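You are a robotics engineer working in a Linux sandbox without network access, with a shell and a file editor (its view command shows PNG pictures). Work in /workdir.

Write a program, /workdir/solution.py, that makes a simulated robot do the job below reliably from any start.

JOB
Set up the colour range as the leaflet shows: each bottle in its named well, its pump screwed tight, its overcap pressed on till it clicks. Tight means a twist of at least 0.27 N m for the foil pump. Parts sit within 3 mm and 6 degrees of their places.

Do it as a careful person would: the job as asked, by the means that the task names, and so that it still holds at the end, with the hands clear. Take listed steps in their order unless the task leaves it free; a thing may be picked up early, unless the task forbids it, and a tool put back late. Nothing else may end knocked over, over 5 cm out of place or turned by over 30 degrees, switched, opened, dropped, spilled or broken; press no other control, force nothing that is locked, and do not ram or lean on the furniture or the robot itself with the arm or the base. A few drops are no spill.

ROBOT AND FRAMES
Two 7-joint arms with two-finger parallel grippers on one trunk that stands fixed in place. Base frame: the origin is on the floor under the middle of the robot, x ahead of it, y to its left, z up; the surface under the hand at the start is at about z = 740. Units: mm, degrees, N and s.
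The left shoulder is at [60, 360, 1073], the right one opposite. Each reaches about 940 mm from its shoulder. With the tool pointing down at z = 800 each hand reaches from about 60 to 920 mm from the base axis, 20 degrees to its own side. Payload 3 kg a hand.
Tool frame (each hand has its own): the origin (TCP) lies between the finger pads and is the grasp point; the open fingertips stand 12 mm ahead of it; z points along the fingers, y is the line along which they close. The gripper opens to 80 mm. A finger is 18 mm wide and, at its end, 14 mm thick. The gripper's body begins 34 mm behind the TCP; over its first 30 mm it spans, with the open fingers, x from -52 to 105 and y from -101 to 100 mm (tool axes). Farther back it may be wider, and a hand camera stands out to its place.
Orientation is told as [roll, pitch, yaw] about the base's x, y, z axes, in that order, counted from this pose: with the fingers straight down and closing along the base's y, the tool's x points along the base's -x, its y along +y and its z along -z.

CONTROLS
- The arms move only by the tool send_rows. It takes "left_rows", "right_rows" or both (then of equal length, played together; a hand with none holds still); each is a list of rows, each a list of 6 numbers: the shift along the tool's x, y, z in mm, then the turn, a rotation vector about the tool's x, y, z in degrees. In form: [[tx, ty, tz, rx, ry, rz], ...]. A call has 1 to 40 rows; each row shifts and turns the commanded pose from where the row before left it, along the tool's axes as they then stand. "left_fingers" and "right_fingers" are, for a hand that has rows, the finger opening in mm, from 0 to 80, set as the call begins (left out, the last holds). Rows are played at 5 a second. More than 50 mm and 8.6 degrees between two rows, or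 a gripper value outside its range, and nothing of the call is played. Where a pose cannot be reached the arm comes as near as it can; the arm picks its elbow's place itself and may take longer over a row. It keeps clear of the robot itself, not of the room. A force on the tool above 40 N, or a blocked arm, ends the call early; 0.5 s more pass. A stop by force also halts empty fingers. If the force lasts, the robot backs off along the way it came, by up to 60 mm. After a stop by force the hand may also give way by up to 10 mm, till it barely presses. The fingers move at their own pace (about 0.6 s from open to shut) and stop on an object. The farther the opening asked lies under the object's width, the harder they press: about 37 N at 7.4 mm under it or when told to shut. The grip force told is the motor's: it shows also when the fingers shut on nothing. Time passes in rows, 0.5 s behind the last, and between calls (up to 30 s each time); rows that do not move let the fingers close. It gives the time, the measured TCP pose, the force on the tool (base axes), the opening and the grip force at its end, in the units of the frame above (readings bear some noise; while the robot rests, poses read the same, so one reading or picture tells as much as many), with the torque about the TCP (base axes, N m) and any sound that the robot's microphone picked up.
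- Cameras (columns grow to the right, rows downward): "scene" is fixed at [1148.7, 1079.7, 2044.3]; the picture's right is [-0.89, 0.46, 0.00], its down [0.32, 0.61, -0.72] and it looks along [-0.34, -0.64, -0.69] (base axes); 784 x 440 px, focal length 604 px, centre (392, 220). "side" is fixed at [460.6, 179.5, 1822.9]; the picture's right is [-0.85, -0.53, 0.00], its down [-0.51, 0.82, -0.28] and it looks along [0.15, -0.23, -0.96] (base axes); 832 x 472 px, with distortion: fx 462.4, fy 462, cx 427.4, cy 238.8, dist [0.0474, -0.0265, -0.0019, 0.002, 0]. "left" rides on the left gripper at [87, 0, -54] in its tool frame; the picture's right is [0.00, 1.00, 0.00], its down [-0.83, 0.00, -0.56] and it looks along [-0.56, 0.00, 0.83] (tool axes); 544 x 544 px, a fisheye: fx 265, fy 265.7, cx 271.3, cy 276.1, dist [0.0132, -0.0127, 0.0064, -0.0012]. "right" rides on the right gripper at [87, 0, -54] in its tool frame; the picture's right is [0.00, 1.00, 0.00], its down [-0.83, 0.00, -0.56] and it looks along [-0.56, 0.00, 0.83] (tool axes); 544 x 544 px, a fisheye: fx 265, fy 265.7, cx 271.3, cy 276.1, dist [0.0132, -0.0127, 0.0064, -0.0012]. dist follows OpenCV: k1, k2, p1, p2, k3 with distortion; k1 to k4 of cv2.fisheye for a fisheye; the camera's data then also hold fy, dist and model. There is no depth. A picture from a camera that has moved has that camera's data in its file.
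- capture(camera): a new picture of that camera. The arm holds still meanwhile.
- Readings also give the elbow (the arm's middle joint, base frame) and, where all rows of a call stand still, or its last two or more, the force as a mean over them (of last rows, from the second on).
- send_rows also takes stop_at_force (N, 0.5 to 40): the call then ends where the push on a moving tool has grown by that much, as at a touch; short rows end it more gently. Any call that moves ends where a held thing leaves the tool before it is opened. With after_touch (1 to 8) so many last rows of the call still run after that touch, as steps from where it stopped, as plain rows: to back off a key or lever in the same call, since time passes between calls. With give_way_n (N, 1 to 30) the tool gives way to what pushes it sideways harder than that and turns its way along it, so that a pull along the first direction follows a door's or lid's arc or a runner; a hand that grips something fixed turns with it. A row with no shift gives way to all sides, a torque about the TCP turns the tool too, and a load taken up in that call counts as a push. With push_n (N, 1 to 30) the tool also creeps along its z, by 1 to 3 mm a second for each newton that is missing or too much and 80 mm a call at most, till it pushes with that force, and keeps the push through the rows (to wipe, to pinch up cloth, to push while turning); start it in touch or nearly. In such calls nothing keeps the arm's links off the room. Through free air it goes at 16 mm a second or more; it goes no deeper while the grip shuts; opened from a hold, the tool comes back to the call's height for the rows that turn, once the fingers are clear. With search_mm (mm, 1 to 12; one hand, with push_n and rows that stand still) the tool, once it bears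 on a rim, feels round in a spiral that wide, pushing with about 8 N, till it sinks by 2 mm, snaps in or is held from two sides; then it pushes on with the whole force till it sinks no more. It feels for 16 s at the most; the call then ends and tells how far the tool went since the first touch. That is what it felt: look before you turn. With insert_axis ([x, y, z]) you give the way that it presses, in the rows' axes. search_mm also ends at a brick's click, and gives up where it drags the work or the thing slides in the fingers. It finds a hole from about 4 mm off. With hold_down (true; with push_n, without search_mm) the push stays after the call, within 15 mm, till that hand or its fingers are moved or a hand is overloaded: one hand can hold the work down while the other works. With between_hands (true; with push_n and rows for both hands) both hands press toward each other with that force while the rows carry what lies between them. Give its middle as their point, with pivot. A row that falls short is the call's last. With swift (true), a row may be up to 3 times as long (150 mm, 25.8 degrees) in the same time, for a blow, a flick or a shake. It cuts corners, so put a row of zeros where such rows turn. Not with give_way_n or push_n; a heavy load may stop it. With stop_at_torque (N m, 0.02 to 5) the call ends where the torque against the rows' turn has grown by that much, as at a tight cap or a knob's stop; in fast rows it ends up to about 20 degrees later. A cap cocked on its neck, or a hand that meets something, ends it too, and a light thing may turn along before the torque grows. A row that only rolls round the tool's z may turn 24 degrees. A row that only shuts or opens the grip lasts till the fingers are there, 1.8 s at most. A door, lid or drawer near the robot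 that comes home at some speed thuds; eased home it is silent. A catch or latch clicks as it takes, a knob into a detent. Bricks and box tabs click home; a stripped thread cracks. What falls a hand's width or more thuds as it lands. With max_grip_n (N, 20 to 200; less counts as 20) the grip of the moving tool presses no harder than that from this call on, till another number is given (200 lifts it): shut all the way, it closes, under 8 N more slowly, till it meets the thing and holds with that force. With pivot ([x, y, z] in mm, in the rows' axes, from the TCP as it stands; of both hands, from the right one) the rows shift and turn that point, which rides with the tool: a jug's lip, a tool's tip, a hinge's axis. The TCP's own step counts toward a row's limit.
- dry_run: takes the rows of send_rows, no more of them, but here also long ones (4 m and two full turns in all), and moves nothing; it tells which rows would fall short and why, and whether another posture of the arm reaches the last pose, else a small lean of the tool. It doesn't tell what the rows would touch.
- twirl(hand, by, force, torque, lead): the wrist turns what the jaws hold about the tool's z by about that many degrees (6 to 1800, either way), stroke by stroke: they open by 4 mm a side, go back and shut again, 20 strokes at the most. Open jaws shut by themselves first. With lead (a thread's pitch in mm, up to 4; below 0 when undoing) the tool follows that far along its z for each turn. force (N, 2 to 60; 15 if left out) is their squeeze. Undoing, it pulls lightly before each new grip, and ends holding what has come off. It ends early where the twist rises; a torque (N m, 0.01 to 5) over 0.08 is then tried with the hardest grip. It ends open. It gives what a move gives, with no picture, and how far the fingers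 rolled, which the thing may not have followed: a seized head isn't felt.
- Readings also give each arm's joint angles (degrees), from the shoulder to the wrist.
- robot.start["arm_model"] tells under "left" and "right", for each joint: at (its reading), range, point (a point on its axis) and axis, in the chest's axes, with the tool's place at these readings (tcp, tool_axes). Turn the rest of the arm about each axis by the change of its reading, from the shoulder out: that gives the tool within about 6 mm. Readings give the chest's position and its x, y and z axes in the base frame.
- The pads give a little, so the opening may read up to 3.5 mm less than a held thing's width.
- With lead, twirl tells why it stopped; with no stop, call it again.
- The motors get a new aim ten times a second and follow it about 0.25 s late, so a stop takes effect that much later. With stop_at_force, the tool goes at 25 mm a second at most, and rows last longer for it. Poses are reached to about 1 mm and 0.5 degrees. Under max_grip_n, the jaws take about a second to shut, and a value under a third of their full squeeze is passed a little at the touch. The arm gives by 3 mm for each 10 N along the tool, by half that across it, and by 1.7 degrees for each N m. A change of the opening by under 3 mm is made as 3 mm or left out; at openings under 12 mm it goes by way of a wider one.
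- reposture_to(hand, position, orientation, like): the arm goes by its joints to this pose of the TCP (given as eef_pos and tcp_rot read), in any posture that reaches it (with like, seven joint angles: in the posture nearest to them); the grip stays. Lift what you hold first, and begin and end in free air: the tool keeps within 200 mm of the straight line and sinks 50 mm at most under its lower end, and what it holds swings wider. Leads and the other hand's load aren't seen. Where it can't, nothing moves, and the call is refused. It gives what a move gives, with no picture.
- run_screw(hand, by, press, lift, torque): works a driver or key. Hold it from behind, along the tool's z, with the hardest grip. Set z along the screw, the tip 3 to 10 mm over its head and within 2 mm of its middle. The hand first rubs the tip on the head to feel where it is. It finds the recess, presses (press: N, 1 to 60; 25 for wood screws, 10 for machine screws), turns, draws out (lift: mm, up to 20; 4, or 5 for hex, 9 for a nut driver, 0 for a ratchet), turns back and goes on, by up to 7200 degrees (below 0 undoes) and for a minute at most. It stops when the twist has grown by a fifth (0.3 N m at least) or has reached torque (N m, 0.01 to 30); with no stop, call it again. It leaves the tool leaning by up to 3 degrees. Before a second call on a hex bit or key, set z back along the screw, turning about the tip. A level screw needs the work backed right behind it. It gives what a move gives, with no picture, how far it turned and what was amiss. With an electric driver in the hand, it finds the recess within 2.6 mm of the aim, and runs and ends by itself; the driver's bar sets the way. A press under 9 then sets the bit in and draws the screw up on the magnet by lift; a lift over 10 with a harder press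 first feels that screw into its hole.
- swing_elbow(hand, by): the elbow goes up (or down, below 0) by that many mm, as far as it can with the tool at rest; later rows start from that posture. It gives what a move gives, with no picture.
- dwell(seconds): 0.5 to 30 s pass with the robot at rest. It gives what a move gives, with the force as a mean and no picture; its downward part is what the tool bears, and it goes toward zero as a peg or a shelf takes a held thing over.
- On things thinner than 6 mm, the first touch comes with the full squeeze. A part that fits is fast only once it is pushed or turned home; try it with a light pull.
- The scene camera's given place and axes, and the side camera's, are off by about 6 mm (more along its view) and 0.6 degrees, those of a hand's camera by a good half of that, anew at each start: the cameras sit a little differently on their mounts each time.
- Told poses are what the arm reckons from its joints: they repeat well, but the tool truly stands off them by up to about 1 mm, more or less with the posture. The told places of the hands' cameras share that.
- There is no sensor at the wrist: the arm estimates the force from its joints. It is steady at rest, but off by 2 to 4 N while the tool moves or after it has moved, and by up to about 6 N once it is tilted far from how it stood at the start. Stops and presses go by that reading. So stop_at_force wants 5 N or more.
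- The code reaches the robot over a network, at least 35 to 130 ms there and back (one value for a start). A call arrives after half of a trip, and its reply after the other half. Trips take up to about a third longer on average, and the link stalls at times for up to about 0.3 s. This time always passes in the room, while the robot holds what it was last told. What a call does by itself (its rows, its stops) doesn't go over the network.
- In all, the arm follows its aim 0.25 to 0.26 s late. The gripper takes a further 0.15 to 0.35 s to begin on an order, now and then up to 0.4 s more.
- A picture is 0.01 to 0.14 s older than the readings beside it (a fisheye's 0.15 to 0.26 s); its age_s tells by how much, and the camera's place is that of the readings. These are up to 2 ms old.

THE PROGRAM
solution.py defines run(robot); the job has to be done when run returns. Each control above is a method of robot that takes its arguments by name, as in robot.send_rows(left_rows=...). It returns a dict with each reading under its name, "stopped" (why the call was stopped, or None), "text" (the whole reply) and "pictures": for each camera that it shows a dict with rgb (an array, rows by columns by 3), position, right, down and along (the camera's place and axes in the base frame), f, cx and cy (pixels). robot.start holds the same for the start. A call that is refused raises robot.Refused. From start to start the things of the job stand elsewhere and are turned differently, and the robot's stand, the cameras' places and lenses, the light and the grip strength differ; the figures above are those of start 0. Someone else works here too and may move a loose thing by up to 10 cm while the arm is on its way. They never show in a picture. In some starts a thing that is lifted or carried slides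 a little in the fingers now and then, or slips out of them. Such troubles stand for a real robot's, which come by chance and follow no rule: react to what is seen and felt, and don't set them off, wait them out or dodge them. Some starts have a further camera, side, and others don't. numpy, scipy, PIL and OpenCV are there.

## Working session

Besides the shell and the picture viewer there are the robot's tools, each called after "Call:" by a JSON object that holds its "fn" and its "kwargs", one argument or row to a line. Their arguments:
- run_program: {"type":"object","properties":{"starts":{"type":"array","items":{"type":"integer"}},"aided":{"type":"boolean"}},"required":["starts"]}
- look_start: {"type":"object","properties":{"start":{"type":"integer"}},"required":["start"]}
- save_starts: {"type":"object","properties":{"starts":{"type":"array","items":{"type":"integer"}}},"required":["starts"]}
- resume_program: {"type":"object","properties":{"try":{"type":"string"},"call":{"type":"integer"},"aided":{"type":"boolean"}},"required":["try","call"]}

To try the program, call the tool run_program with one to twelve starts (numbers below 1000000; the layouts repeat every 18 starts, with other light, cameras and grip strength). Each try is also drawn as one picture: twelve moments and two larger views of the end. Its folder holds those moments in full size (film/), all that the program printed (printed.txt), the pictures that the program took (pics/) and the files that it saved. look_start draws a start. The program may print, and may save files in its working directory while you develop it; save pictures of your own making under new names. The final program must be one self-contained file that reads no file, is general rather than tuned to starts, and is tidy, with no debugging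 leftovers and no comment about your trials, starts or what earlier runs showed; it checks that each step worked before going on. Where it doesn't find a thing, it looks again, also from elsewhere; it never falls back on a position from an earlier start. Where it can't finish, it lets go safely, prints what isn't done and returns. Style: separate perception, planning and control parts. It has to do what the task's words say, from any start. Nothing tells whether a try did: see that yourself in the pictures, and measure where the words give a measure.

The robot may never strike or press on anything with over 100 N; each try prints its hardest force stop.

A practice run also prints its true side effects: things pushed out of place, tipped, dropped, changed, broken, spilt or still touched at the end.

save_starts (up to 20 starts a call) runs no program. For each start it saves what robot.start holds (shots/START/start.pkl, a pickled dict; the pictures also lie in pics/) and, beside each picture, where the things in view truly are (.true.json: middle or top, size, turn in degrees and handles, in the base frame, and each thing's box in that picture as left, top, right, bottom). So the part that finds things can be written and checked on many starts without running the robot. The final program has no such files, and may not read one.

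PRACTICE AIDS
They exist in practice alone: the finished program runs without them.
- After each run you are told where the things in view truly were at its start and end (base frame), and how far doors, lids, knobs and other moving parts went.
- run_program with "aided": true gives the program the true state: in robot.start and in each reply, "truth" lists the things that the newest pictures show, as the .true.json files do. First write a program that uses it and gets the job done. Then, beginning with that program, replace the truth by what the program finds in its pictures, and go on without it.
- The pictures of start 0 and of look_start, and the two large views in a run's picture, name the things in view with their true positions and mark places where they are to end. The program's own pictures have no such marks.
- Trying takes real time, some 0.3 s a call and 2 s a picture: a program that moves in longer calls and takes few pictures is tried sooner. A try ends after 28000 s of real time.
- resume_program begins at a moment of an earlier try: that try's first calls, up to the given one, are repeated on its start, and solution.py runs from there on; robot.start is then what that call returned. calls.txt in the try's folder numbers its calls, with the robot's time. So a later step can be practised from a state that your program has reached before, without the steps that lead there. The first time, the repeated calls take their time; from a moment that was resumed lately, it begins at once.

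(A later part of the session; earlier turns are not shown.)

```bash
cd /workdir && ls && wc -l src/*.py dev/*.py && cat src/a_model.py
```

```text
base.py
build.py
cam.py
caprows.pkl
crops.py
data.py
dev
ex1.py
ex10.py
ex11.py
ex12.py
ex2.py
ex3.py
ex4.py
ex5.py
ex6.py
ex7.py
ex8.py
ex9.py
fit0.py
kin.py
lay.py
meas.py
mont.py
pics
prof.py
runs
shots
sol.py
solution.py
src
start0
sv
t1.py
t10.py
t11.py
t12.py
t2.py
t3.py
t4.py
t5.py
t6.py
t7.py
t8.py
t9.py
t_kin.py
truth.py
v
vg.py
   293 src/a_model.py
   180 src/b1_view.py
   154 src/b2_parts.py
    24 src/b3_leaflet.py
    24 src/b4_looks.py
   228 src/c_plan.py
   119 src/d_control.py
    84 src/e_job.py
    32 dev/log.py
    30 dev/survey.py
     1 dev/tr.py
  1169 total
"""Sets up the colour range: bottles into their wells, pumps screwed tight, overcaps clicked on.

The file has five parts: the model of the things, perception, planning, control and the job.
Lengths are in mm, angles in degrees unless a name says otherwise, forces in N.
"""
import itertools
import math
from dataclasses import dataclass, field, replace
from typing import NamedTuple

import cv2
import numpy as np
from scipy import ndimage
from scipy.optimize import least_squares, linear_sum_assignment
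from scipy.spatial.transform import Rotation, Slerp

# ======================================================================================
# Model: geometry, and the shapes of the things and of the hand
# ======================================================================================

UP = np.array([0.0, 0.0, 1.0])
SIDES = ("left", "right")


class Trouble(Exception):
    """A step went wrong in a way that a fresh look and another try may mend."""


class Stuck(Exception):
    """There is no way to go on with this step."""


def unit(v):
    v = np.asarray(v, float)
    return v / (np.linalg.norm(v, axis=-1, keepdims=True) + 1e-12)


def dot(a, b):
    return (a * b).sum(-1)


def heading(angle):
    """Level unit vector(s) at that angle from the x axis."""
    a = np.radians(angle)
    return np.stack([np.cos(a), np.sin(a), np.zeros_like(a)], -1)


def bearing(v):
    return np.degrees(np.arctan2(v[..., 1], v[..., 0]))


def angle_between(a, b):
    return np.degrees(np.arccos(np.clip(dot(unit(a), unit(b)), -1, 1)))


def turn(axis, angle):
    """Rotation matrix (or matrices) about an axis."""
    return Rotation.from_rotvec(np.radians(angle)[..., None] * unit(axis)).as_matrix()


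def frame(z, x):
    """Axes with that z, and with x as near to the given one as can be."""
    z = unit(z)
    x = unit(x - z * dot(x, z)[..., None])
    z = np.broadcast_to(z, x.shape)
    return np.stack([x, np.cross(z, x), z], -1)


def across(axis):
    """Some unit vector at a right angle to the axis: the most upward one, if it lies."""
    axis = np.asarray(axis, float)
    other = np.where(np.abs(axis[..., 2:]) < 0.9, UP, [1.0, 0.0, 0.0])
    return unit(other - axis * dot(other, axis)[..., None])


def grid(*axes):
    """All combinations of the given values, one to a row."""
    return np.stack(np.meshgrid(*axes, indexing="ij"), -1).reshape(-1, len(axes)).astype(float)


class Pose(NamedTuple):
    """A place and axes; both may have a leading dimension, for many poses at once."""
    p: np.ndarray
    R: np.ndarray

    def at(self, index):
        return Pose(self.p[index], self.R[index])

    def shifted(self, by):
        return Pose(self.p + by, self.R)

    def raised(self, by):
        return self.shifted(np.asarray(by, float)[..., None] * UP)

    def outer(self, points):
        """From this frame into the base frame."""
        points = np.asarray(points, float)
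        origin = self.p[:, None] if self.p.ndim == 2 and points.ndim == 2 else self.p
        return points @ np.swapaxes(self.R, -1, -2) + origin

    def inner(self, points):
        """From the base frame into this one."""
        return (points - self.p) @ self.R


class Shape(NamedTuple):
    """A turned part, as sections (from, to, radius at from, radius at to) along its axis."""
    name: str
    sections: tuple

    @property
    def bottom(self):
        return self.sections[0][0]

    @property
    def top(self):
        return self.sections[-1][1]

    @property
    def radius(self):
        return max(max(section[2:]) for section in self.sections)


BOTTLE = Shape("bottle", ((0, 95, 18.7, 18.7), (95, 106, 18.7, 11), (106, 125, 11.2, 11.2)))
PUMP = Shape("pump", ((-102, 0, 2, 2), (0, 21, 13.5, 13.5), (21, 30, 10, 10), (30, 44, 8, 8)))
CAP = Shape("overcap", ((0, 28, 11.5, 11.5),))

# The station's frame has its origin on the plinth's top, in the middle well; y runs along the wells.
WELL_NAMES = ("black", "white", "blue", "amber", "clear")
WELLS = np.array([[0.0, 64.0 * (2 - i), 0.0] for i in range(5)])
WELL_RADIUS, WELL_FLOOR = 19.6, -17.0
RACK_SLOTS = np.array([[-117.3, -196.5 - 50 * i, 90.0] for i in range(5)])
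PLINTH_HEIGHT = 775.0


class Box(NamedTuple):
    x0: float
    x1: float
    y0: float
    y1: float
    top: float

    @property
    def corners(self):
        return np.array([[self.x0, self.y0, self.top], [self.x1, self.y0, self.top],
                         [self.x1, self.y1, self.top], [self.x0, self.y1, self.top]])

    def holds(self, points, margin=0.0):
        x, y = points[..., 0], points[..., 1]
        return (x > self.x0 - margin) & (x < self.x1 + margin) & (y > self.y0 - margin) & (y < self.y1 + margin)


TABLE = Box(-225, 568, -652, 650, -35)
MAT = Box(-214, 105, -440, 440, -25)
PLINTH = Box(-50, 34.7, -165.7, 165.7, 0)
RACK = Box(-141, -94, -424, -168, 90)
RACK_FOOT = Box(-149, -86, -424, -168, -20)
WALLS = (Box(-900, 900, -900, -655, 900), Box(570, 900, -900, 900, 900))
LEAFLET_WIDTH, LEAFLET_HEIGHT, LEAFLET_LEAN, LEAFLET_LEDGE = 421.0, 301.0, 30.0, 5.5

# Heights of one part's foot over that of the part that bears it.
PUMP_ON_RIM, PUMP_SEATED, PUMP_TIGHT = 124.0, 113.5, 109.0
CAP_RESTING, CAP_CLICKED = 21.0, 20.0

# The hand, in the tool's frame.
CAMERA_AT = np.array([87.0, 0.0, -54.0])
CAMERA_DIP = 56.0
FINGER_AHEAD, FINGER_HALF = 11.5, 9.0
HAND_BLOCKS = (((-19, 19), (-102, 102), (-48, -34)), ((-31, 31), (-102, 102), (-115, -48)),
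               ((-53, -28), (-20, 20), (-85, -44)), ((75, 110), (-14, 14), (-85, -50)),
               ((28, 80), (-14, 14), (-105, -80)), ((-50, 88), (-62, 62), (-150, -115)),
               ((-44, 44), (-44, 44), (-180, -150)))


def finger_blocks(opening):
    """Each finger as a slim tip and two thicker stretches behind it."""
    half = opening / 2
    steps = ((FINGER_HALF, 15, (-2, FINGER_AHEAD)), (10, 20, (-12, -2)), (10.5, 26, (-34, -12)))
    return tuple(((-x, x), tuple(sorted((side * half, side * (half + thick)))), z)
                 for side in (1, -1) for x, thick, z in steps)


@dataclass(eq=False)
class Part:
    """A bottle, pump or overcap: where its foot is, and which way its axis points from there."""
    shape: Shape
    foot: np.ndarray
    axis: np.ndarray = field(default_factory=UP.copy)
    colour: str = ""

    def __str__(self):
        return f"{self.colour} {self.shape.name}".strip()

    def point(self, along):
        return self.foot + np.asarray(along, float)[..., None] * self.axis

    @property
    def middle(self):
        return self.point(self.shape.top / 2)

    @property
    def lying(self):
        return abs(self.axis[2]) < 0.7

    def rings(self, along, radius, count=12):
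        """Points on circles round the axis: one circle for each place along it."""
        axes = frame(self.axis, across(self.axis))
        circle = heading(np.arange(count) * 360 / count) @ axes.T
        return self.point(along)[:, None] + np.asarray(radius, float)[:, None, None] * circle

    def hulls(self):
        """The corners of each section."""
        return [self.rings([a, b], [ra, rb]).reshape(-1, 3) for a, b, ra, rb in self.shape.sections]

    def distance(self, points):
        """How far the points are from the part's axis, as seen from above."""
        start, span = self.point(self.shape.bottom)[:2], (self.shape.top - self.shape.bottom) * self.axis[:2]
        share = np.clip((points[..., :2] - start) @ span / (span @ span + 1e-9), 0, 1)
        return np.linalg.norm(points[..., :2] - start - share[..., None] * span, axis=-1)

    def overlaps(self, other):
        core = self.point(np.linspace(5, self.shape.top - 5, 6))
        return other.distance(core).min() < 0.7 * (self.shape.radius + other.shape.radius)

    def seen_from(self, pose):
        return replace(self, foot=pose.inner(self.foot), axis=self.axis @ pose.R)

    def carried_by(self, pose):
        return replace(self, foot=pose.outer(self.foot), axis=pose.R @ self.axis)

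    def move_to(self, other):
        self.foot, self.axis = other.foot, other.axis


@dataclass(eq=False)
class Well:
    """One well of the plinth, and how far its work has come."""
    name: str
    floor: np.ndarray
    bottle: Part = None
    pump: Part = None
    cap: Part = None
    tight: bool = False
    clicked: bool = False

    @property
    def parts(self):
        return [part for part in (self.bottle, self.pump, self.cap) if part]


class World:
    """What is known of the table: the station, the leaflet, the loose parts and the wells."""

    def __init__(self, station):
        self.station = station
        self.leaflet = None
        self.surveyed = False
        self.loose = []
        self.wells = [Well(name, station.outer(at + WELL_FLOOR * UP)) for name, at in zip(WELL_NAMES, WELLS)]

    @property
    def parts(self):
        return self.loose + [part for well in self.wells for part in well.parts]

    def all_loose(self, shape):
        return [part for part in self.loose if part.shape is shape]

    def ground(self, points):
        """The height of the table, mat or plinth under each point."""
        local = self.station.inner(points)
        top = np.where(PLINTH.holds(local), PLINTH.top, np.where(MAT.holds(local), MAT.top, TABLE.top))
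        return self.station.p[2] + top

    def under_leaflet(self, points):
        stand = Box(0, 200, -LEAFLET_WIDTH / 2, LEAFLET_WIDTH / 2, 0)
        return np.zeros(len(points), bool) if self.leaflet is None else stand.holds(self.leaflet.inner(points))

    def leaflet_hulls(self):
        """The leaflet on its stand, as steps; till it is found, all the room that it may take."""
        if self.leaflet is None:
            return [self.station.outer(Box(110 + 0.55 * up, 570, -450, 380, TABLE.top + up + 27).corners)
                    for up in range(0, 270, 27)]
        slope = math.tan(math.radians(LEAFLET_LEAN))
        top = LEAFLET_HEIGHT * math.cos(math.radians(LEAFLET_LEAN)) + 2
        half = LEAFLET_WIDTH / 2 + 3
        return [self.leaflet.outer(Box(slope * up - 4, 200, -half, half, up + top / 20).corners)
                for up in np.arange(20) * top / 20]

    def fixed_hulls(self):
        boxes = [PLINTH, RACK, RACK_FOOT, *WALLS]
        if not self.surveyed:
            boxes.append(TABLE._replace(top=WELL_FLOOR + PUMP_TIGHT + PUMP.top))
        return [self.station.outer(box.corners) for box in boxes] + self.leaflet_hulls()
```

```bash
cd /workdir && cat src/b1_view.py src/b2_parts.py
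```

```text
# ======================================================================================
# Perception: pictures, the station, the cameras' mounts, and the parts
# ======================================================================================

class View:
    """A picture with its camera. Of a hand's camera, it also knows what the hand itself hides."""

    def __init__(self, picture, tool=None, opening=80.0):
        self.rgb = np.ascontiguousarray(picture["rgb"])
        axes = np.array([picture["right"], picture["down"], picture["along"]], float).T
        self.told = Pose(np.array(picture["position"], float), Rotation.from_matrix(axes).as_matrix())
        self.pose = self.told
        self.tool = tool
        self.focal = np.array([picture["f"], picture.get("fy", picture["f"])])
        self.centre = np.array([picture["cx"], picture["cy"]])
        self.fisheye = picture.get("model") == "fisheye"
        self.distortion = np.array(picture.get("dist", np.zeros(5)), float)
        self.valid = self._unhidden(opening)
        self._edges = {}

    def mounted(self, error):
        """The camera's pose, given how it is shifted (mm) and turned (degrees) on its mount."""
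        return Pose(self.told.outer(error[:3]), self.told.R @ Rotation.from_rotvec(error[3:], degrees=True).as_matrix())

    def project(self, points, pose=None):
        local = (self.pose if pose is None else pose).inner(points)
        x, y, z, k = local[..., 0], local[..., 1], local[..., 2], self.distortion
        if self.fisheye:
            off_axis = np.hypot(x, y) + 1e-9
            angle = np.arctan2(off_axis, z)
            square = np.minimum(angle * angle, 2.5)
            scale = angle * (1 + square * (k[0] + square * (k[1] + square * (k[2] + square * k[3])))) / off_axis
        else:
            z = np.maximum(z, 1.0)
            square = np.minimum((x * x + y * y) / (z * z), 1.5)
            scale = (1 + square * (k[0] + square * k[1])) / z
        return np.stack([x * scale, y * scale], -1) * self.focal + self.centre

    def _unhidden(self, opening):
        valid = np.full(self.rgb.shape[:2], 1, np.uint8)
        if self.fisheye:
            rim = ndimage.binary_opening(self.rgb.max(2) < 6, iterations=2, border_value=1)
            rows, columns = np.indices(valid.shape)
            valid[rim & (np.hypot(columns - self.centre[0], rows - self.centre[1]) > 270)] = 0
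            valid = cv2.erode(valid, np.ones((9, 9), np.uint8))
        if self.tool is not None:
            for block in finger_blocks(opening):
                corners = self.project(self.tool.outer(grid(*block)))
                cv2.fillConvexPoly(valid, cv2.convexHull(corners.astype(np.int32)), 0)
            palm = self.project(self.tool.outer(grid([20], np.linspace(-200, 200, 41), [-33])))
            cv2.fillPoly(valid, [np.vstack([palm, [[900, 900], [-400, 900]]]).astype(np.int32)], 0)
            valid = cv2.erode(valid, np.ones((11, 11), np.uint8))
        valid[[0, -1]] = 0
        valid[:, [0, -1]] = 0
        return valid

    def sees(self, pixels):
        cells = np.rint(pixels).astype(np.intp)
        height, width = self.valid.shape
        return self.valid[np.clip(cells[..., 1], 0, height - 1), np.clip(cells[..., 0], 0, width - 1)] > 0

    @staticmethod
    def sample(image, pixels):
        """The image's values at pixel places of any shape."""
        flat = pixels.reshape(-1, 2).astype(np.float32)
        block = np.zeros((-(-len(flat) // 1024) * 1024, 2), np.float32)
        block[:len(flat)] = flat
        values = cv2.remap(image, block.reshape(-1, 1024, 2), None, cv2.INTER_LINEAR, borderMode=cv2.BORDER_REPLICATE)
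        return values.reshape(-1, *image.shape[2:])[:len(flat)].reshape(*pixels.shape[:-1], *image.shape[2:])

    def grey(self, blur=0.7):
        return cv2.GaussianBlur(self.rgb.astype(np.float32).mean(2), (0, 0), blur)

    def edges(self, blur):
        """Each pixel's edge as a vector at twice its normal's angle; its length is up to 1, faint or strong."""
        if blur not in self._edges:
            smooth = cv2.GaussianBlur(np.sqrt(self.rgb.astype(np.float32) + 12), (0, 0), blur)
            dx, dy = cv2.Scharr(smooth, -1, 1, 0), cv2.Scharr(smooth, -1, 0, 1)
            doubled = np.stack([(dx * dx - dy * dy).sum(2), (2 * dx * dy).sum(2)], -1)
            strength = np.sqrt(np.linalg.norm(doubled, axis=-1)) + 1e-6
            grain = np.quantile(strength[self.valid > 0], 0.3)
            nearby = cv2.GaussianBlur(cv2.dilate(strength, np.ones((5, 5), np.uint8)), (0, 0), 1.0)
            self._edges[blur] = doubled / (strength * (np.maximum(nearby, strength) + 4 * grain))[..., None]
        return self._edges[blur]

    def support(self, points, tangents, blur):
        """How well the picture shows an edge along each tangent (-1 to 1), and which points it can see."""
        pixels = self.project(points)
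        along = self.project(points + tangents) - pixels
        edge = self.sample(self.edges(blur), pixels)
        x, y = along[..., 0], along[..., 1]
        return (edge[..., 0] * (y * y - x * x) - edge[..., 1] * 2 * x * y) / (x * x + y * y + 1e-9), self.sees(pixels)


def plinth_pattern(yaw, cell):
    """The plinth's top as seen from above: bright, with dark wells, on a dark mat."""
    x, y = np.meshgrid(np.arange(-140, 141, cell), np.arange(-196, 197, cell), indexing="ij")
    local = np.stack([x, y, np.zeros_like(x)], -1) @ turn(UP, yaw)
    in_well = (np.linalg.norm(local[..., None, :] - WELLS, axis=-1) < WELL_RADIUS).any(-1)
    return (PLINTH.holds(local) & ~in_well).astype(np.float32), PLINTH.holds(local, 14).astype(np.float32)


def locate_station(views):
    """The rough pose of the station, or None: where the views best match the plinth's pattern."""
    cell = 4.0
    xs, ys = np.arange(150, 1200, cell), np.arange(-800, 800, cell)
    plane = grid(xs, ys, [PLINTH_HEIGHT]).reshape(len(xs), len(ys), 3)
    flats = []
    for view in views:
        pixels = view.project(plane)
        flats.append(np.log(view.sample(view.grey(), pixels) + 20))
    best, station = 0.0, None
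    for yaw in np.arange(-27.0, 28.0, 3.0):
        pattern, mask = plinth_pattern(yaw, cell)
        matches = [cv2.matchTemplate(flat, pattern, cv2.TM_CCOEFF_NORMED, mask=mask) for flat in flats]
        matches = [ndimage.maximum_filter(np.where(np.abs(m) <= 1, m, 0), 3).clip(0) for m in matches]
        score = ndimage.gaussian_filter(sum(match ** 3 for match in matches), 1.0)
        row, column = np.unravel_index(score.argmax(), score.shape)
        if score[row, column] > best:
            best = score[row, column]
            station = Pose(plane[row + pattern.shape[0] // 2, column + pattern.shape[1] // 2], turn(UP, yaw))
    return station if best > 0.3 else None


def plinth_edges():
    """Points on the edges of the plinth's top, with the direction in which it turns dark."""
    circle = heading(np.arange(0, 360, 15))
    points, darker = [well + WELL_RADIUS * circle for well in WELLS], [-circle] * len(WELLS)
    for a, b in zip(PLINTH.corners, np.roll(PLINTH.corners, -1, 0)):
        share = np.linspace(0.06, 0.94, int(np.linalg.norm(b - a) / 12))[:, None]
        points.append(a + share * (b - a))
        darker.append(np.tile(np.cross(unit(b - a), UP), (len(share), 1)))
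    return np.vstack(points), np.vstack(darker)


def find_steps(view, pose, points, darker, reach):
    """Near each point of an edge, the place in the picture where it turns dark most sharply."""
    pixels = view.project(points, pose)
    along = unit(view.project(points + 0.5 * np.cross(darker, UP), pose) - pixels)
    normal = along[:, ::-1] * [1, -1]
    normal *= np.sign(dot(view.project(points + 0.5 * darker, pose) - pixels, normal))[:, None]
    offsets = np.arange(-reach - 1, reach + 1.01, 0.5)
    profile = view.sample(view.grey(), pixels[:, None] + normal[:, None] * offsets[:, None])
    fall = profile[:, :-2] - profile[:, 2:]
    peak, each = fall[:, 1:-1].argmax(1) + 1, np.arange(len(points))
    before, at, after = fall[each, peak - 1], fall[each, peak], fall[each, peak + 1]
    fine = np.clip(0.5 * (before - after) / np.minimum(before - 2 * at + after, -1e-6), -1, 1)
    return pixels + normal * (offsets[peak + 1] + 0.5 * fine)[:, None], normal, (at > 4) & view.sees(pixels)


def calibrate(station, views):
    """Fits the station's pose and each hand camera's mount to the views ({side: views}) of the plinth.

    Returns the station, the mounts' errors, and each view's misfit in pixels.
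    """
    points, darker = plinth_edges()
    shots = [(4 + 6 * i, view) for i, side in enumerate(views) for view in views[side]]
    x = np.r_[station.p, bearing(station.R[:, 0]), np.zeros(6 * len(views))]
    spread = np.tile([3, 3, 5, 0.4, 0.4, 0.4], len(views))

    def misfits(x):
        edges = Pose(x[:3], turn(UP, x[3])).outer(points)
        return [dot(view.project(edges, view.mounted(x[at:at + 6])) - found, normal)[seen]
                for (at, view), (found, normal, seen) in zip(shots, steps)]

    for reach in (14, 10, 6, 3, 2, 2):
        pose = Pose(x[:3], turn(UP, x[3]))
        steps = [find_steps(view, view.mounted(x[at:at + 6]), pose.outer(points), darker @ pose.R.T, reach)
                 for at, view in shots]
        # The views tell the height only weakly: where they agree with the table's known height, it is kept.
        free = np.ones(len(x))
        if reach <= 2 and abs(x[2] - PLINTH_HEIGHT) < 4:
            x[2], free[2] = PLINTH_HEIGHT, 0
        x = x + free * least_squares(
            lambda step: np.concatenate(misfits(x + free * step) + [0.5 * (x + step)[4:] / spread]), 0 * x,
            loss="soft_l1" if reach > 3 else "cauchy", f_scale=0.5).x
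    mounts = {side: x[4 + 6 * i:10 + 6 * i] for i, side in enumerate(views)}
    return Pose(x[:3], turn(UP, x[3])), mounts, [np.median(np.abs(m)) if len(m) > 30 else np.inf for m in misfits(x)]


# Circles on each shape that show as edges: place along the axis, radius, and the way its face looks (0: any).
RIMS = {"bottle": ((0.5, 18.2, -1), (125, 10.8, 0)),
        "pump": ((0, 13.5, -1), (21, 13.2, 1), (44, 7.8, 1)),
        "overcap": ((0, 11.4, 0), (28, 11.2, 0))}
SHARP, MEDIUM, SOFT = 0.8, 1.1, 1.7


def outline(shape, feet, axes, eye, spacing, slim=0.0):
    """The edges that the shape shows to the eye at each of many poses: points, tangents and weights."""
    feet, axes = feet[:, None], axes[:, None]
    depth = dot(feet - eye, axes)
    offset = feet - eye - depth[..., None] * axes
    away, distance = unit(offset), np.linalg.norm(offset, axis=-1) + 1e-6
    sideways = np.cross(axes, away)
    slim = np.reshape(slim, (-1, 1))
    pieces = []
    for a, b, ra, rb in shape.sections:
        count = max(1, round((b - a) / spacing * (0.4 if ra < 3 else 1)))
        share = (np.arange(count) + 0.5) / count
        along, radius, slope = a + share * (b - a), ra + share * (rb - ra) - slim * (ra > 3), (rb - ra) / (b - a)
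        cosine = (slope * (depth + along) - radius) / distance
        sine = np.sqrt(np.clip(1 - cosine ** 2, 0, 1))
        weight = np.minimum(1, 3 * sine) * np.minimum(1, 1.5 * distance / np.hypot(distance, depth + along))
        for sign in (1, -1):
            out = np.clip(cosine, -1, 1)[..., None] * away + sign * sine[..., None] * sideways
            pieces.append((feet + along[:, None] * axes + radius[..., None] * out, axes + slope * out, weight))
    for along, radius, facing in RIMS.get(shape.name, ()):
        count = max(6, round(math.tau * radius / spacing))
        angle = (np.arange(count) + 0.5) * math.tau / count
        out = np.cos(angle)[:, None] * away + np.sin(angle)[:, None] * sideways
        wall_shows = distance * np.cos(angle) + radius < 0
        face_shows = (facing or along - shape.top / 2) * (depth + along) < 0
        weight = np.where(wall_shows != face_shows, 1.0, 0.4 * (face_shows | (facing == 0)))
        pieces.append((feet + along * axes + (radius - slim / 2)[..., None] * out, np.cross(axes, out), weight))
    return [np.concatenate(piece, 1) for piece in zip(*pieces)]


def supports(shape, feet, axes, views, spacing=5.0, blur=SHARP, slim=0.0):
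    """For each pose and each point of the outline: how well the views bear it out, and how much they weigh."""
    axes, slim = np.broadcast_to(axes, feet.shape), np.broadcast_to(slim, len(feet))
    middles = feet + axes * shape.top / 2
    count = outline(shape, feet[:1], axes[:1], np.zeros(3), spacing)[2].shape[1]
    total, weight = np.zeros((len(feet), count)), np.full((len(feet), count), 0.3)
    for view in views:
        distance = np.linalg.norm(middles - view.pose.p, axis=1)
        near = np.flatnonzero(distance < 470)
        near = near[view.sees(view.project(middles[near]))]
        if len(near):
            points, tangents, weights = outline(shape, feet[near], axes[near], view.pose.p, spacing, slim[near])
            support, seen = view.support(points, tangents, blur)
            weights = weights * seen * np.minimum(300 / distance[near, None], 3) ** 2
            total[near] += weights * np.maximum(support, -0.15)
            weight[near] += weights
    return total / weight, weight


def evidence(*arguments, **options):
    """How well the views bear out a shape at each pose, from about 0 to 1."""
    support, weight = supports(*arguments, **options)
    return (support * weight).sum(1) / weight.sum(1)


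def certainty(part, views):
    """The evidence along the weaker half of a part's outline, which a stray edge or two cannot fake."""
    support, weight = (values[0] for values in supports(part.shape, part.foot[None], part.axis, views, 3.0, MEDIUM, 0.4))
    order = np.argsort(support)
    weaker = order[np.cumsum(weight[order]) <= 0.6 * weight.sum()]
    return np.average(support[weaker], weights=weight[weaker])


def climb(score, start, spans, rounds=4, count=5):
    """The best point of ever finer grids round the start, and its score."""
    best, spans = np.array(start, float), np.array(spans, float)
    for _ in range(rounds):
        points = best + grid(*(np.linspace(-span, span, count if span else 1) for span in spans))
        scores = score(points)
        best, spans = points[scores.argmax()], spans * 0.55
    return best, scores.max()


def resting(world, shape, lying, places):
    """Feet and axes of parts at rest; each row of places is the middle's x and y, and the axis's bearing."""
    middles = np.c_[places[:, :2], np.zeros(len(places))]
    if not lying:
        return middles + world.ground(middles)[:, None] * UP, np.tile(UP, (len(places), 1))
    axes = heading(places[:, 2])
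    return middles + (world.ground(middles) + shape.radius)[:, None] * UP - axes * shape.top / 2, axes


def peaks(scores, size, count):
    """Indices of the highest local maxima."""
    tops = np.argwhere(scores == ndimage.maximum_filter(scores, size))
    return tops[np.argsort(-scores[tuple(tops.T)])[:count]]


def candidates(world, shape, lying, views, area):
    """Rough places (x, y, bearing) within an area of the station where the views suggest such a part."""
    cell = 3.5
    xs, ys = np.arange(area.x0, area.x1, cell), np.arange(area.y0, area.y1, cell)
    local = grid(xs, ys, [0])
    spots = world.station.outer(local)
    free = TABLE.holds(local) & ~RACK.holds(local) & ~world.under_leaflet(spots)
    for part in world.parts:
        free &= part.distance(spots) > part.shape.radius
    if not lying:
        scores = np.zeros(len(spots))
        scores[free] = evidence(shape, *resting(world, shape, False, spots[free]), views, shape.top / 5, SOFT)
        return spots.reshape(len(xs), len(ys), 3)[tuple(peaks(scores.reshape(len(xs), -1), 9, 14).T)]
    # A lying part shows as two parallel edges: score thin slices of its longest section, then add them up along it.
    a, b, radius, _ = max(shape.sections, key=lambda section: section[1] - section[0])
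    piece = Shape("slice", ((-1, 1, radius, radius),))
    middles = spots[free] * [1, 1, 0] + (world.ground(spots[free]) + shape.radius)[:, None] * UP
    bearings = np.arange(0, 180, 7.5 if b - a > 50 else 15)
    maps, sides = [], np.zeros((len(spots), 2), np.float32)
    for angle in bearings:
        sides[free] = supports(piece, middles, heading(angle) @ world.station.R.T, views, blur=SOFT)[0]
        steps = np.linspace(-0.45, 0.45, 21)[:, None] * (b - a) / cell * heading(angle)[:2]
        kernel = np.histogram2d(*steps.T, bins=[np.arange(-15.5, 16)] * 2)[0] / len(steps)
        maps.append(cv2.filter2D(sides.reshape(len(xs), len(ys), 2), -1, kernel).min(-1))
    k, i, j = peaks(np.array(maps), (3, 5, 5), 400).T
    flips, slides = grid((0, 180), np.linspace(-0.3, 0.3, 9) * (b - a) + (shape.top - a - b) / 2).T
    angles = bearings[k, None] + flips + bearing(world.station.R[:, 0])
    places = np.dstack([(spots[i * len(ys) + j, None] + heading(angles) * slides[:, None])[..., :2], angles])
    scores = evidence(shape, *resting(world, shape, True, places.reshape(-1, 3)), views, 9, SOFT).reshape(len(k), -1)
    places, chosen = places[np.arange(len(k)), scores.argmax(1)], []
    for place in places[np.argsort(-scores.max(1))]:
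        if sum(np.linalg.norm(place[:2] - other[:2]) < 15 for other in chosen) < 2:
            chosen.append(place)
    return chosen[:24]


def settle(world, shape, lying, place, views, reach=5.0):
    """The part at rest that best fits the views near that place, and its evidence."""
    def score(x, **how):
        return evidence(shape, *resting(world, shape, lying, x), views, **how)

    swing = (25 if shape is CAP else 7) * lying
    place, _ = climb(lambda x: score(x, spacing=9, blur=SOFT), place, [reach, reach, swing], 2)
    place, _ = climb(lambda x: score(x, blur=MEDIUM, slim=0.4), place, [1.6, 1.6, swing / 4], 2)
    feet, axes = resting(world, shape, lying, place[None])
    part = Part(shape, feet[0], axes[0])
    return part, certainty(part, views)


def find_parts(world, shape, lying, views, area, most):
    """So many parts at the most, not yet known, that lie or stand in the area; the surest first."""
    fits = [settle(world, shape, lying, place, views) for place in candidates(world, shape, lying, views, area)]
    found = []
    for part, quality in sorted(fits, key=lambda fit: -fit[1]):
        if not any(part.overlaps(other) for other in world.parts + [f[0] for f in found]):
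            found.append((part, quality))
    return found[:most]
```

```bash
cd /workdir && cat src/b3_leaflet.py src/b4_looks.py src/c_plan.py
```

```text
def locate_leaflet(station, views):
    """The pose of the middle of the leaflet's lower edge (x points away behind it), or None."""
    rise = np.array([math.sin(math.radians(LEAFLET_LEAN)), 0, math.cos(math.radians(LEAFLET_LEAN))])
    sideways = np.array([0.0, 1.0, 0.0])
    width, height = np.linspace(-0.46, 0.46, 9) * LEAFLET_WIDTH, np.linspace(0.05, 0.95, 8) * LEAFLET_HEIGHT
    points = np.vstack([np.outer(width, sideways) + up * rise for up in (0, LEAFLET_HEIGHT)] +
                       [np.outer(height, rise) + side * LEAFLET_WIDTH / 2 * sideways for side in (1, -1)])
    tangents = np.vstack([np.tile(sideways, (2 * len(width), 1)), np.tile(rise, (2 * len(height), 1))])

    def poses(x):
        return Pose(station.outer(np.c_[x[:, :2], np.full(len(x), TABLE.top + LEAFLET_LEDGE)]), station.R @ turn(UP, x[:, 2]))

    def score(x):
        at = poses(x)
        edge, along = at.outer(points), tangents @ np.swapaxes(at.R, 1, 2)
        supports = [view.support(edge, along, SOFT) for view in views]
        return sum((s.clip(0) * seen).sum(1) for s, seen in supports) / (sum(seen.sum(1) for _, seen in supports) + 40)

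    coarse = grid(np.arange(100, 300, 5), np.arange(-200, 200, 6), np.arange(-24, 25, 2))
    scores = np.concatenate([score(block) for block in np.array_split(coarse, 12)])
    best, quality = max((climb(score, x, [5, 5, 2], 3) for x in coarse[np.argsort(-scores)[:12]]), key=lambda fit: fit[1])
    return poses(best[None]).at(0), quality


# Each bottle's look against the plinth's white: how milky it is, and how much redder than blue.
TINTS = {"black": (0.07, 0.05), "white": (0.68, 0.0), "blue": (0.26, -0.7), "amber": (0.06, 0.5), "clear": (0.36, 0.0)}


def white_point(world, views):
    spots = world.station.outer(grid([27], np.linspace(-155, 155, 15), [0]))
    pixels = [view.project(spots) for view in views]
    return np.median(np.vstack([view.sample(view.rgb, at)[view.sees(at)] for view, at in zip(views, pixels)]), 0)


def tint_misfit(bottle, views, white):
    """How unlike each colour of the range the bottle looks."""
    colours = []
    for view in views:
        sideways = unit(np.cross(bottle.axis, bottle.middle - view.pose.p))
        pixels = view.project(bottle.point(np.linspace(10, 80, 8))[:, None] + np.outer([-9, -4, 4, 9], sideways))
        if np.linalg.norm(bottle.middle - view.pose.p) < 470:
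            colours.append(view.sample(view.rgb, pixels)[view.sees(pixels)] / white)
    red, _, blue = np.vstack(colours).T
    milky = np.quantile(np.minimum(red, blue) - 1.5 * np.maximum(red - blue, 0), 0.35)
    redness = math.log(np.median(red) / np.median(blue))
    return np.array([(3 * (max(milky, 0.05) - m)) ** 2 + (2 * (redness - r)) ** 2 for m, r in map(TINTS.get, WELL_NAMES)]), milky, redness


# ======================================================================================
# Planning: the arm's kinematics, clearances, and the choice of grips, viewpoints and routes
# ======================================================================================

class Chain:
    """Kinematics of one arm, for many postures at once. Joint angles are in radians."""
    EASY = np.radians([5.0, -5.0, 0.0, 125.0, 0.0, 60.0, -45.0])
    MARGIN = math.radians(8)
    LEAST_BEND = math.radians(34)

    def __init__(self, start, side):
        model = start["arm_model"][side]
        chest = Pose(np.array(start["chest position"], float), np.array(start["chest axes"], float).T)
        self.zero = np.radians(model["at"])
        self.low, self.high = np.radians(model["range"]).T + [[self.MARGIN], [-self.MARGIN]]
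        self.low[3] = max(self.low[3], self.LEAST_BEND)
        self.points = chest.outer(model["point"])
        self.axes = unit(np.array(model["axis"]) @ chest.R.T)
        self.skews = np.cross(np.eye(3), self.axes[:, None])
        self.tool = Pose(chest.outer(model["tcp"]),
                         Rotation.from_matrix(chest.R @ np.array(model["tool_axes"]).T).as_matrix())

    def forward(self, q):
        """The tool's poses, and a point on each joint's axis with that axis."""
        R, shift = np.tile(np.eye(3), (len(q), 1, 1)), np.zeros((len(q), 3))
        points, axes = np.empty((len(q), 7, 3)), np.empty((len(q), 7, 3))
        for i, skew in enumerate(self.skews):
            points[:, i], axes[:, i] = R @ self.points[i] + shift, R @ self.axes[i]
            angle = (q[:, i] - self.zero[i])[:, None, None]
            R = R @ (np.eye(3) + np.sin(angle) * skew + (1 - np.cos(angle)) * (skew @ skew))
            shift = points[:, i] - R @ self.points[i]
        return Pose(R @ self.tool.p + shift, R @ self.tool.R), points, axes

    def solve(self, poses, seed=None):
        """Joint angles for the poses, near the seed if there is one, and which poses are reached."""
        q = np.array(np.broadcast_to(self.EASY if seed is None else seed, (len(poses.p), 7)))
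        if seed is None:
            q = self._descend(poses, q, 16, free=True)[0]
        q, miss = self._descend(poses, q, 16, free=False)
        return q, miss < 1.0

    def _descend(self, poses, q, steps, free):
        """Damped least squares. Left free, the last joint wraps round and the elbow seeks its ease."""
        lever = 300.0
        middle = (self.low[6] + self.high[6]) / 2
        for _ in range(steps):
            tool, points, axes = self.forward(q)
            twist = Rotation.from_matrix(poses.R @ tool.R.transpose(0, 2, 1)).as_rotvec()
            error = np.concatenate([(poses.p - tool.p) / lever, twist], 1)
            miss = np.linalg.norm(error, axis=1) * lever
            if miss.max() < 0.05:
                break
            columns = np.concatenate([np.cross(axes, tool.p[:, None] - points) / lever, axes], 2)
            jacobian = columns.transpose(0, 2, 1)
            ease = (self.EASY - q) * [0, 0, 0.2, 0, 0.03, 0, 0] * free
            rest = error[..., None] - jacobian @ ease[..., None]
            step = (columns @ np.linalg.solve(jacobian @ columns + 1e-3 * np.eye(6), rest))[..., 0] + ease
            q = q + step * np.minimum(1, 0.5 / (np.abs(step).max(1, keepdims=True) + 1e-9))
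            if free:
                q[:, 6] = (q[:, 6] - middle + math.pi) % math.tau + middle - math.pi
                q[:, :6] = np.clip(q[:, :6], self.low[:6], self.high[:6])
            else:
                q = np.clip(q, self.low, self.high)
        return q, miss

    def strain(self, q):
        """How awkward each posture is: near a joint's stop, or with the wrist almost straight."""
        room = np.degrees(np.minimum(q - self.low, self.high - q))
        degrees = np.degrees(q)
        return ((np.clip(25 - room, 0, None) / 10) ** 2).sum(1) + \
            (np.clip(np.abs(degrees[:, 2]) - 35, 0, None) / 20) ** 2 + \
            (np.clip(np.abs(degrees[:, 4]) - 80, 0, None) / 20) ** 2 + \
            (np.clip(np.abs(degrees[:, 5] - 85) - 62, 0, None) / 8) ** 2

    def limb_points(self, q):
        """Points along the middle of the forearm and the wrist."""
        points = self.forward(q)[1]
        share = np.linspace(0, 1, 8)[:, None]
        return np.concatenate([points[:, 3:4] * (1 - share) + points[:, 5:6] * share, points[:, 6:7]], 1)


class Margin(NamedTuple):
    beside: float
    above: float
    above_ground: float


TIGHT, NEAR, WIDE = Margin(2, 1, 1), Margin(6, 3, 1), Margin(14, 5, 1)
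TRAVEL, LIMB = Margin(32, 28, 45), Margin(70, 62, 62)


class Relief:
    """Height maps of everything on the table, each grown by a margin."""
    CELL, CORNER, SIZE = 2.0, np.array([-200.0, -1000.0]), (1000, 800)

    def __init__(self, world, parts):
        self.table = world.station.p[2] + TABLE.top
        self.mat = world.station.outer(MAT.corners)
        hulls = world.fixed_hulls() + [hull for part in parts for hull in part.hulls()]
        self.hulls = sorted(hulls, key=lambda hull: hull[:, 2].max())
        self.maps = {}

    def _draw(self, margin):
        heights = np.full(self.SIZE, self.table + margin.above_ground, np.float32)
        layers = [(self.mat, margin.above_ground)] + [(hull, margin.above) for hull in self.hulls]
        for hull, above in sorted(layers, key=lambda layer: layer[0][:, 2].max() + layer[1]):
            grown = (hull[:, None] + margin.beside * heading(np.arange(0, 360, 22.5))).reshape(-1, 3)
            cells = np.round((grown[:, :2] - self.CORNER) / self.CELL).astype(np.int32)
            cv2.fillConvexPoly(heights, cv2.convexHull(cells), float(hull[:, 2].max() + above))
        return heights

    def gap(self, points, margin):
        """How high each set of points stands over the relief; below 0 it is in the way."""
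        if margin not in self.maps:
            self.maps[margin] = self._draw(margin)
        cells = np.rint((points[..., :2] - self.CORNER) / self.CELL).astype(np.intp)
        heights = self.maps[margin][np.clip(cells[..., 1], 0, self.SIZE[0] - 1),
                                    np.clip(cells[..., 0], 0, self.SIZE[1] - 1)]
        return (points[..., 2] - heights).min(-1)


def hand_points(opening, load=None):
    """Points all over the hand and what it holds, in the tool's frame."""
    clouds = []
    for block in finger_blocks(opening) + HAND_BLOCKS:
        spacing = 13 if block[2][1] > -100 else 26
        points = grid(*(np.linspace(a, b, math.ceil((b - a) / spacing) + 1) for a, b in block))
        low, high = np.array(block).T
        clouds.append(points[((points == low) | (points == high)).any(1)])
    if load is not None:
        for a, b, *radii in load.shape.sections:
            along = np.linspace(a, b, math.ceil((b - a) / 20) + 1)
            clouds.append(load.rings(along, np.full(len(along), max(radii)), 8).reshape(-1, 3))
    return np.concatenate(clouds)


class Stop(NamedTuple):
    """A pose for one hand, the posture that reaches it, and how much speaks against it."""
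    side: str
    pose: Pose
    q: np.ndarray
    cost: float


class Wish(NamedTuple):
    """A point to look at, and where the camera should be as seen from it."""
    target: np.ndarray
    azimuth: float
    elevation: float
    distance: float


class Planner:
    """Chooses poses that an arm reaches, and that the hand can come down to and leave upward."""
    PARK = {"left": (330.0, 470.0, 1190.0), "right": (330.0, -430.0, 1190.0)}

    def __init__(self, start):
        self.chains = {side: Chain(start, side) for side in SIDES}

    def rate(self, side, poses, relief, opening, load=None, rise=30.0):
        """The cost of each pose (infinite where it cannot be had) and its posture."""
        chain = self.chains[side]
        cost, q = np.full(len(poses.p), np.inf), np.zeros((len(poses.p), 7))
        points = poses.outer(hand_points(opening))
        free = np.flatnonzero(relief.gap(points, TIGHT) >= 0)
        if not len(free):
            return cost, q
        poses, points = poses.at(free), points[free]
        q[free], reached = chain.solve(poses)
        lift = np.maximum(rise, -relief.gap(poses.outer(hand_points(opening, load)), TRAVEL))
        raised, reached_above = chain.solve(poses.raised(lift), q[free])
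        clear = relief.gap(chain.limb_points(q[free]), LIMB) >= 0
        crowding = 6.0 * (relief.gap(points, NEAR) < 0) + 1.5 * (relief.gap(points, WIDE) < 0)
        strain = np.maximum(chain.strain(q[free]), chain.strain(raised))
        cost[free] = np.where(reached & reached_above & clear, crowding + strain, np.inf)
        return cost, q

    def best(self, side, poses, relief, opening, now=None, extra=0.0, **more):
        """The best of the poses, or None; with the posture now, nearer ones are preferred."""
        cost, q = self.rate(side, poses, relief, opening, **more)
        cost = cost + extra + (0.0 if now is None else 0.5 * np.abs(q - now).max(1))
        index = int(cost.argmin())
        return Stop(side, poses.at(index), q[index], cost[index]) if np.isfinite(cost[index]) else None

    def parking(self, side):
        pose = Pose(np.array([self.PARK[side]]), frame(-UP, heading([180.0])))
        return Stop(side, pose.at(0), self.chains[side].solve(pose)[0][0], 0.0)

    def viewpoint(self, side, relief, blinds, wish, now, load, opening):
        """A pose for the hand's camera as near to the wished one as can be, with none of the blinds in sight."""
        swing, climb, stretch, aim = grid((0, -25, 25, -50, 50, -90, 90, -135, 135, 180), (0, -12, 14, 28),
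                                          (1, 1.25, 1.55, 2), (8, -10, 26)).T
        out, steep = heading(wish.azimuth + swing), np.minimum(wish.elevation + climb, 86)
        rays = np.cos(np.radians(steep))[:, None] * out + np.sin(np.radians(steep))[:, None] * UP
        eyes = wish.target + (wish.distance * stretch)[:, None] * rays
        R = frame(-UP, out) @ turn([0, 1, 0], steep - CAMERA_DIP - aim)
        poses = Pose(eyes - R @ CAMERA_AT, R)
        sight = wish.target + rays[:, None] * np.arange(25.0, 300.0, 6.0)[:, None]
        extra = np.abs(swing) / 20 + np.abs(climb) / 12 + 4 * (stretch - 1) + np.abs(aim - 8) / 30 + \
            4.0 * (blinds.gap(sight, NEAR) < 0) + 3.0 * (blinds.gap(sight, WIDE) < 0)
        extra[relief.gap(poses.outer(hand_points(opening, load)), TRAVEL) < 0] = np.inf
        wanted = np.argsort(extra)[:200]
        return self.best(side, poses.at(wanted), relief, opening, now, extra[wanted], rise=0.0)

    def routes(self, start, q, stop, relief, body):
        """Ways from above the start to above the stop, clear of everything: the direct one first."""
        chain = self.chains[stop.side]
        ends = Pose(np.array([start.p, stop.pose.p]), np.array([start.R, stop.pose.R]))
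        ends = ends.raised(np.maximum(0, -relief.gap(ends.outer(body), TRAVEL)))
        (first, last), _ = chain.solve(ends, np.array([q, stop.q]))
        halfway = (first + last) / 2
        drawn_in = np.r_[halfway[0], Chain.EASY[1:6], halfway[6]]
        for postures in ((first, last), (first, drawn_in, last)):
            legs = [np.linspace(a, b, math.ceil(np.degrees(np.abs(b - a)).max() / 2.5) + 2)
                    for a, b in itertools.pairwise(postures)]
            joints = np.concatenate(legs)
            path = chain.forward(joints)[0]
            share = np.linspace(0, 1, len(joints))[:, None]
            path = path.shifted((ends.p[0] - path.p[0]) * (1 - share) + (ends.p[1] - path.p[-1]) * share)
            path.R[[0, -1]] = ends.R
            lack = np.maximum(-relief.gap(path.outer(body), TRAVEL), -relief.gap(chain.limb_points(joints), LIMB))
            lack = ndimage.maximum_filter1d(np.maximum(lack, 0), 3)
            lift = np.minimum(np.maximum.accumulate(lack), np.maximum.accumulate(lack[::-1])[::-1])
            path = path.raised(lift)
            if lift.max() < 250 and chain.solve(path, joints)[1].all():
                yield path
```

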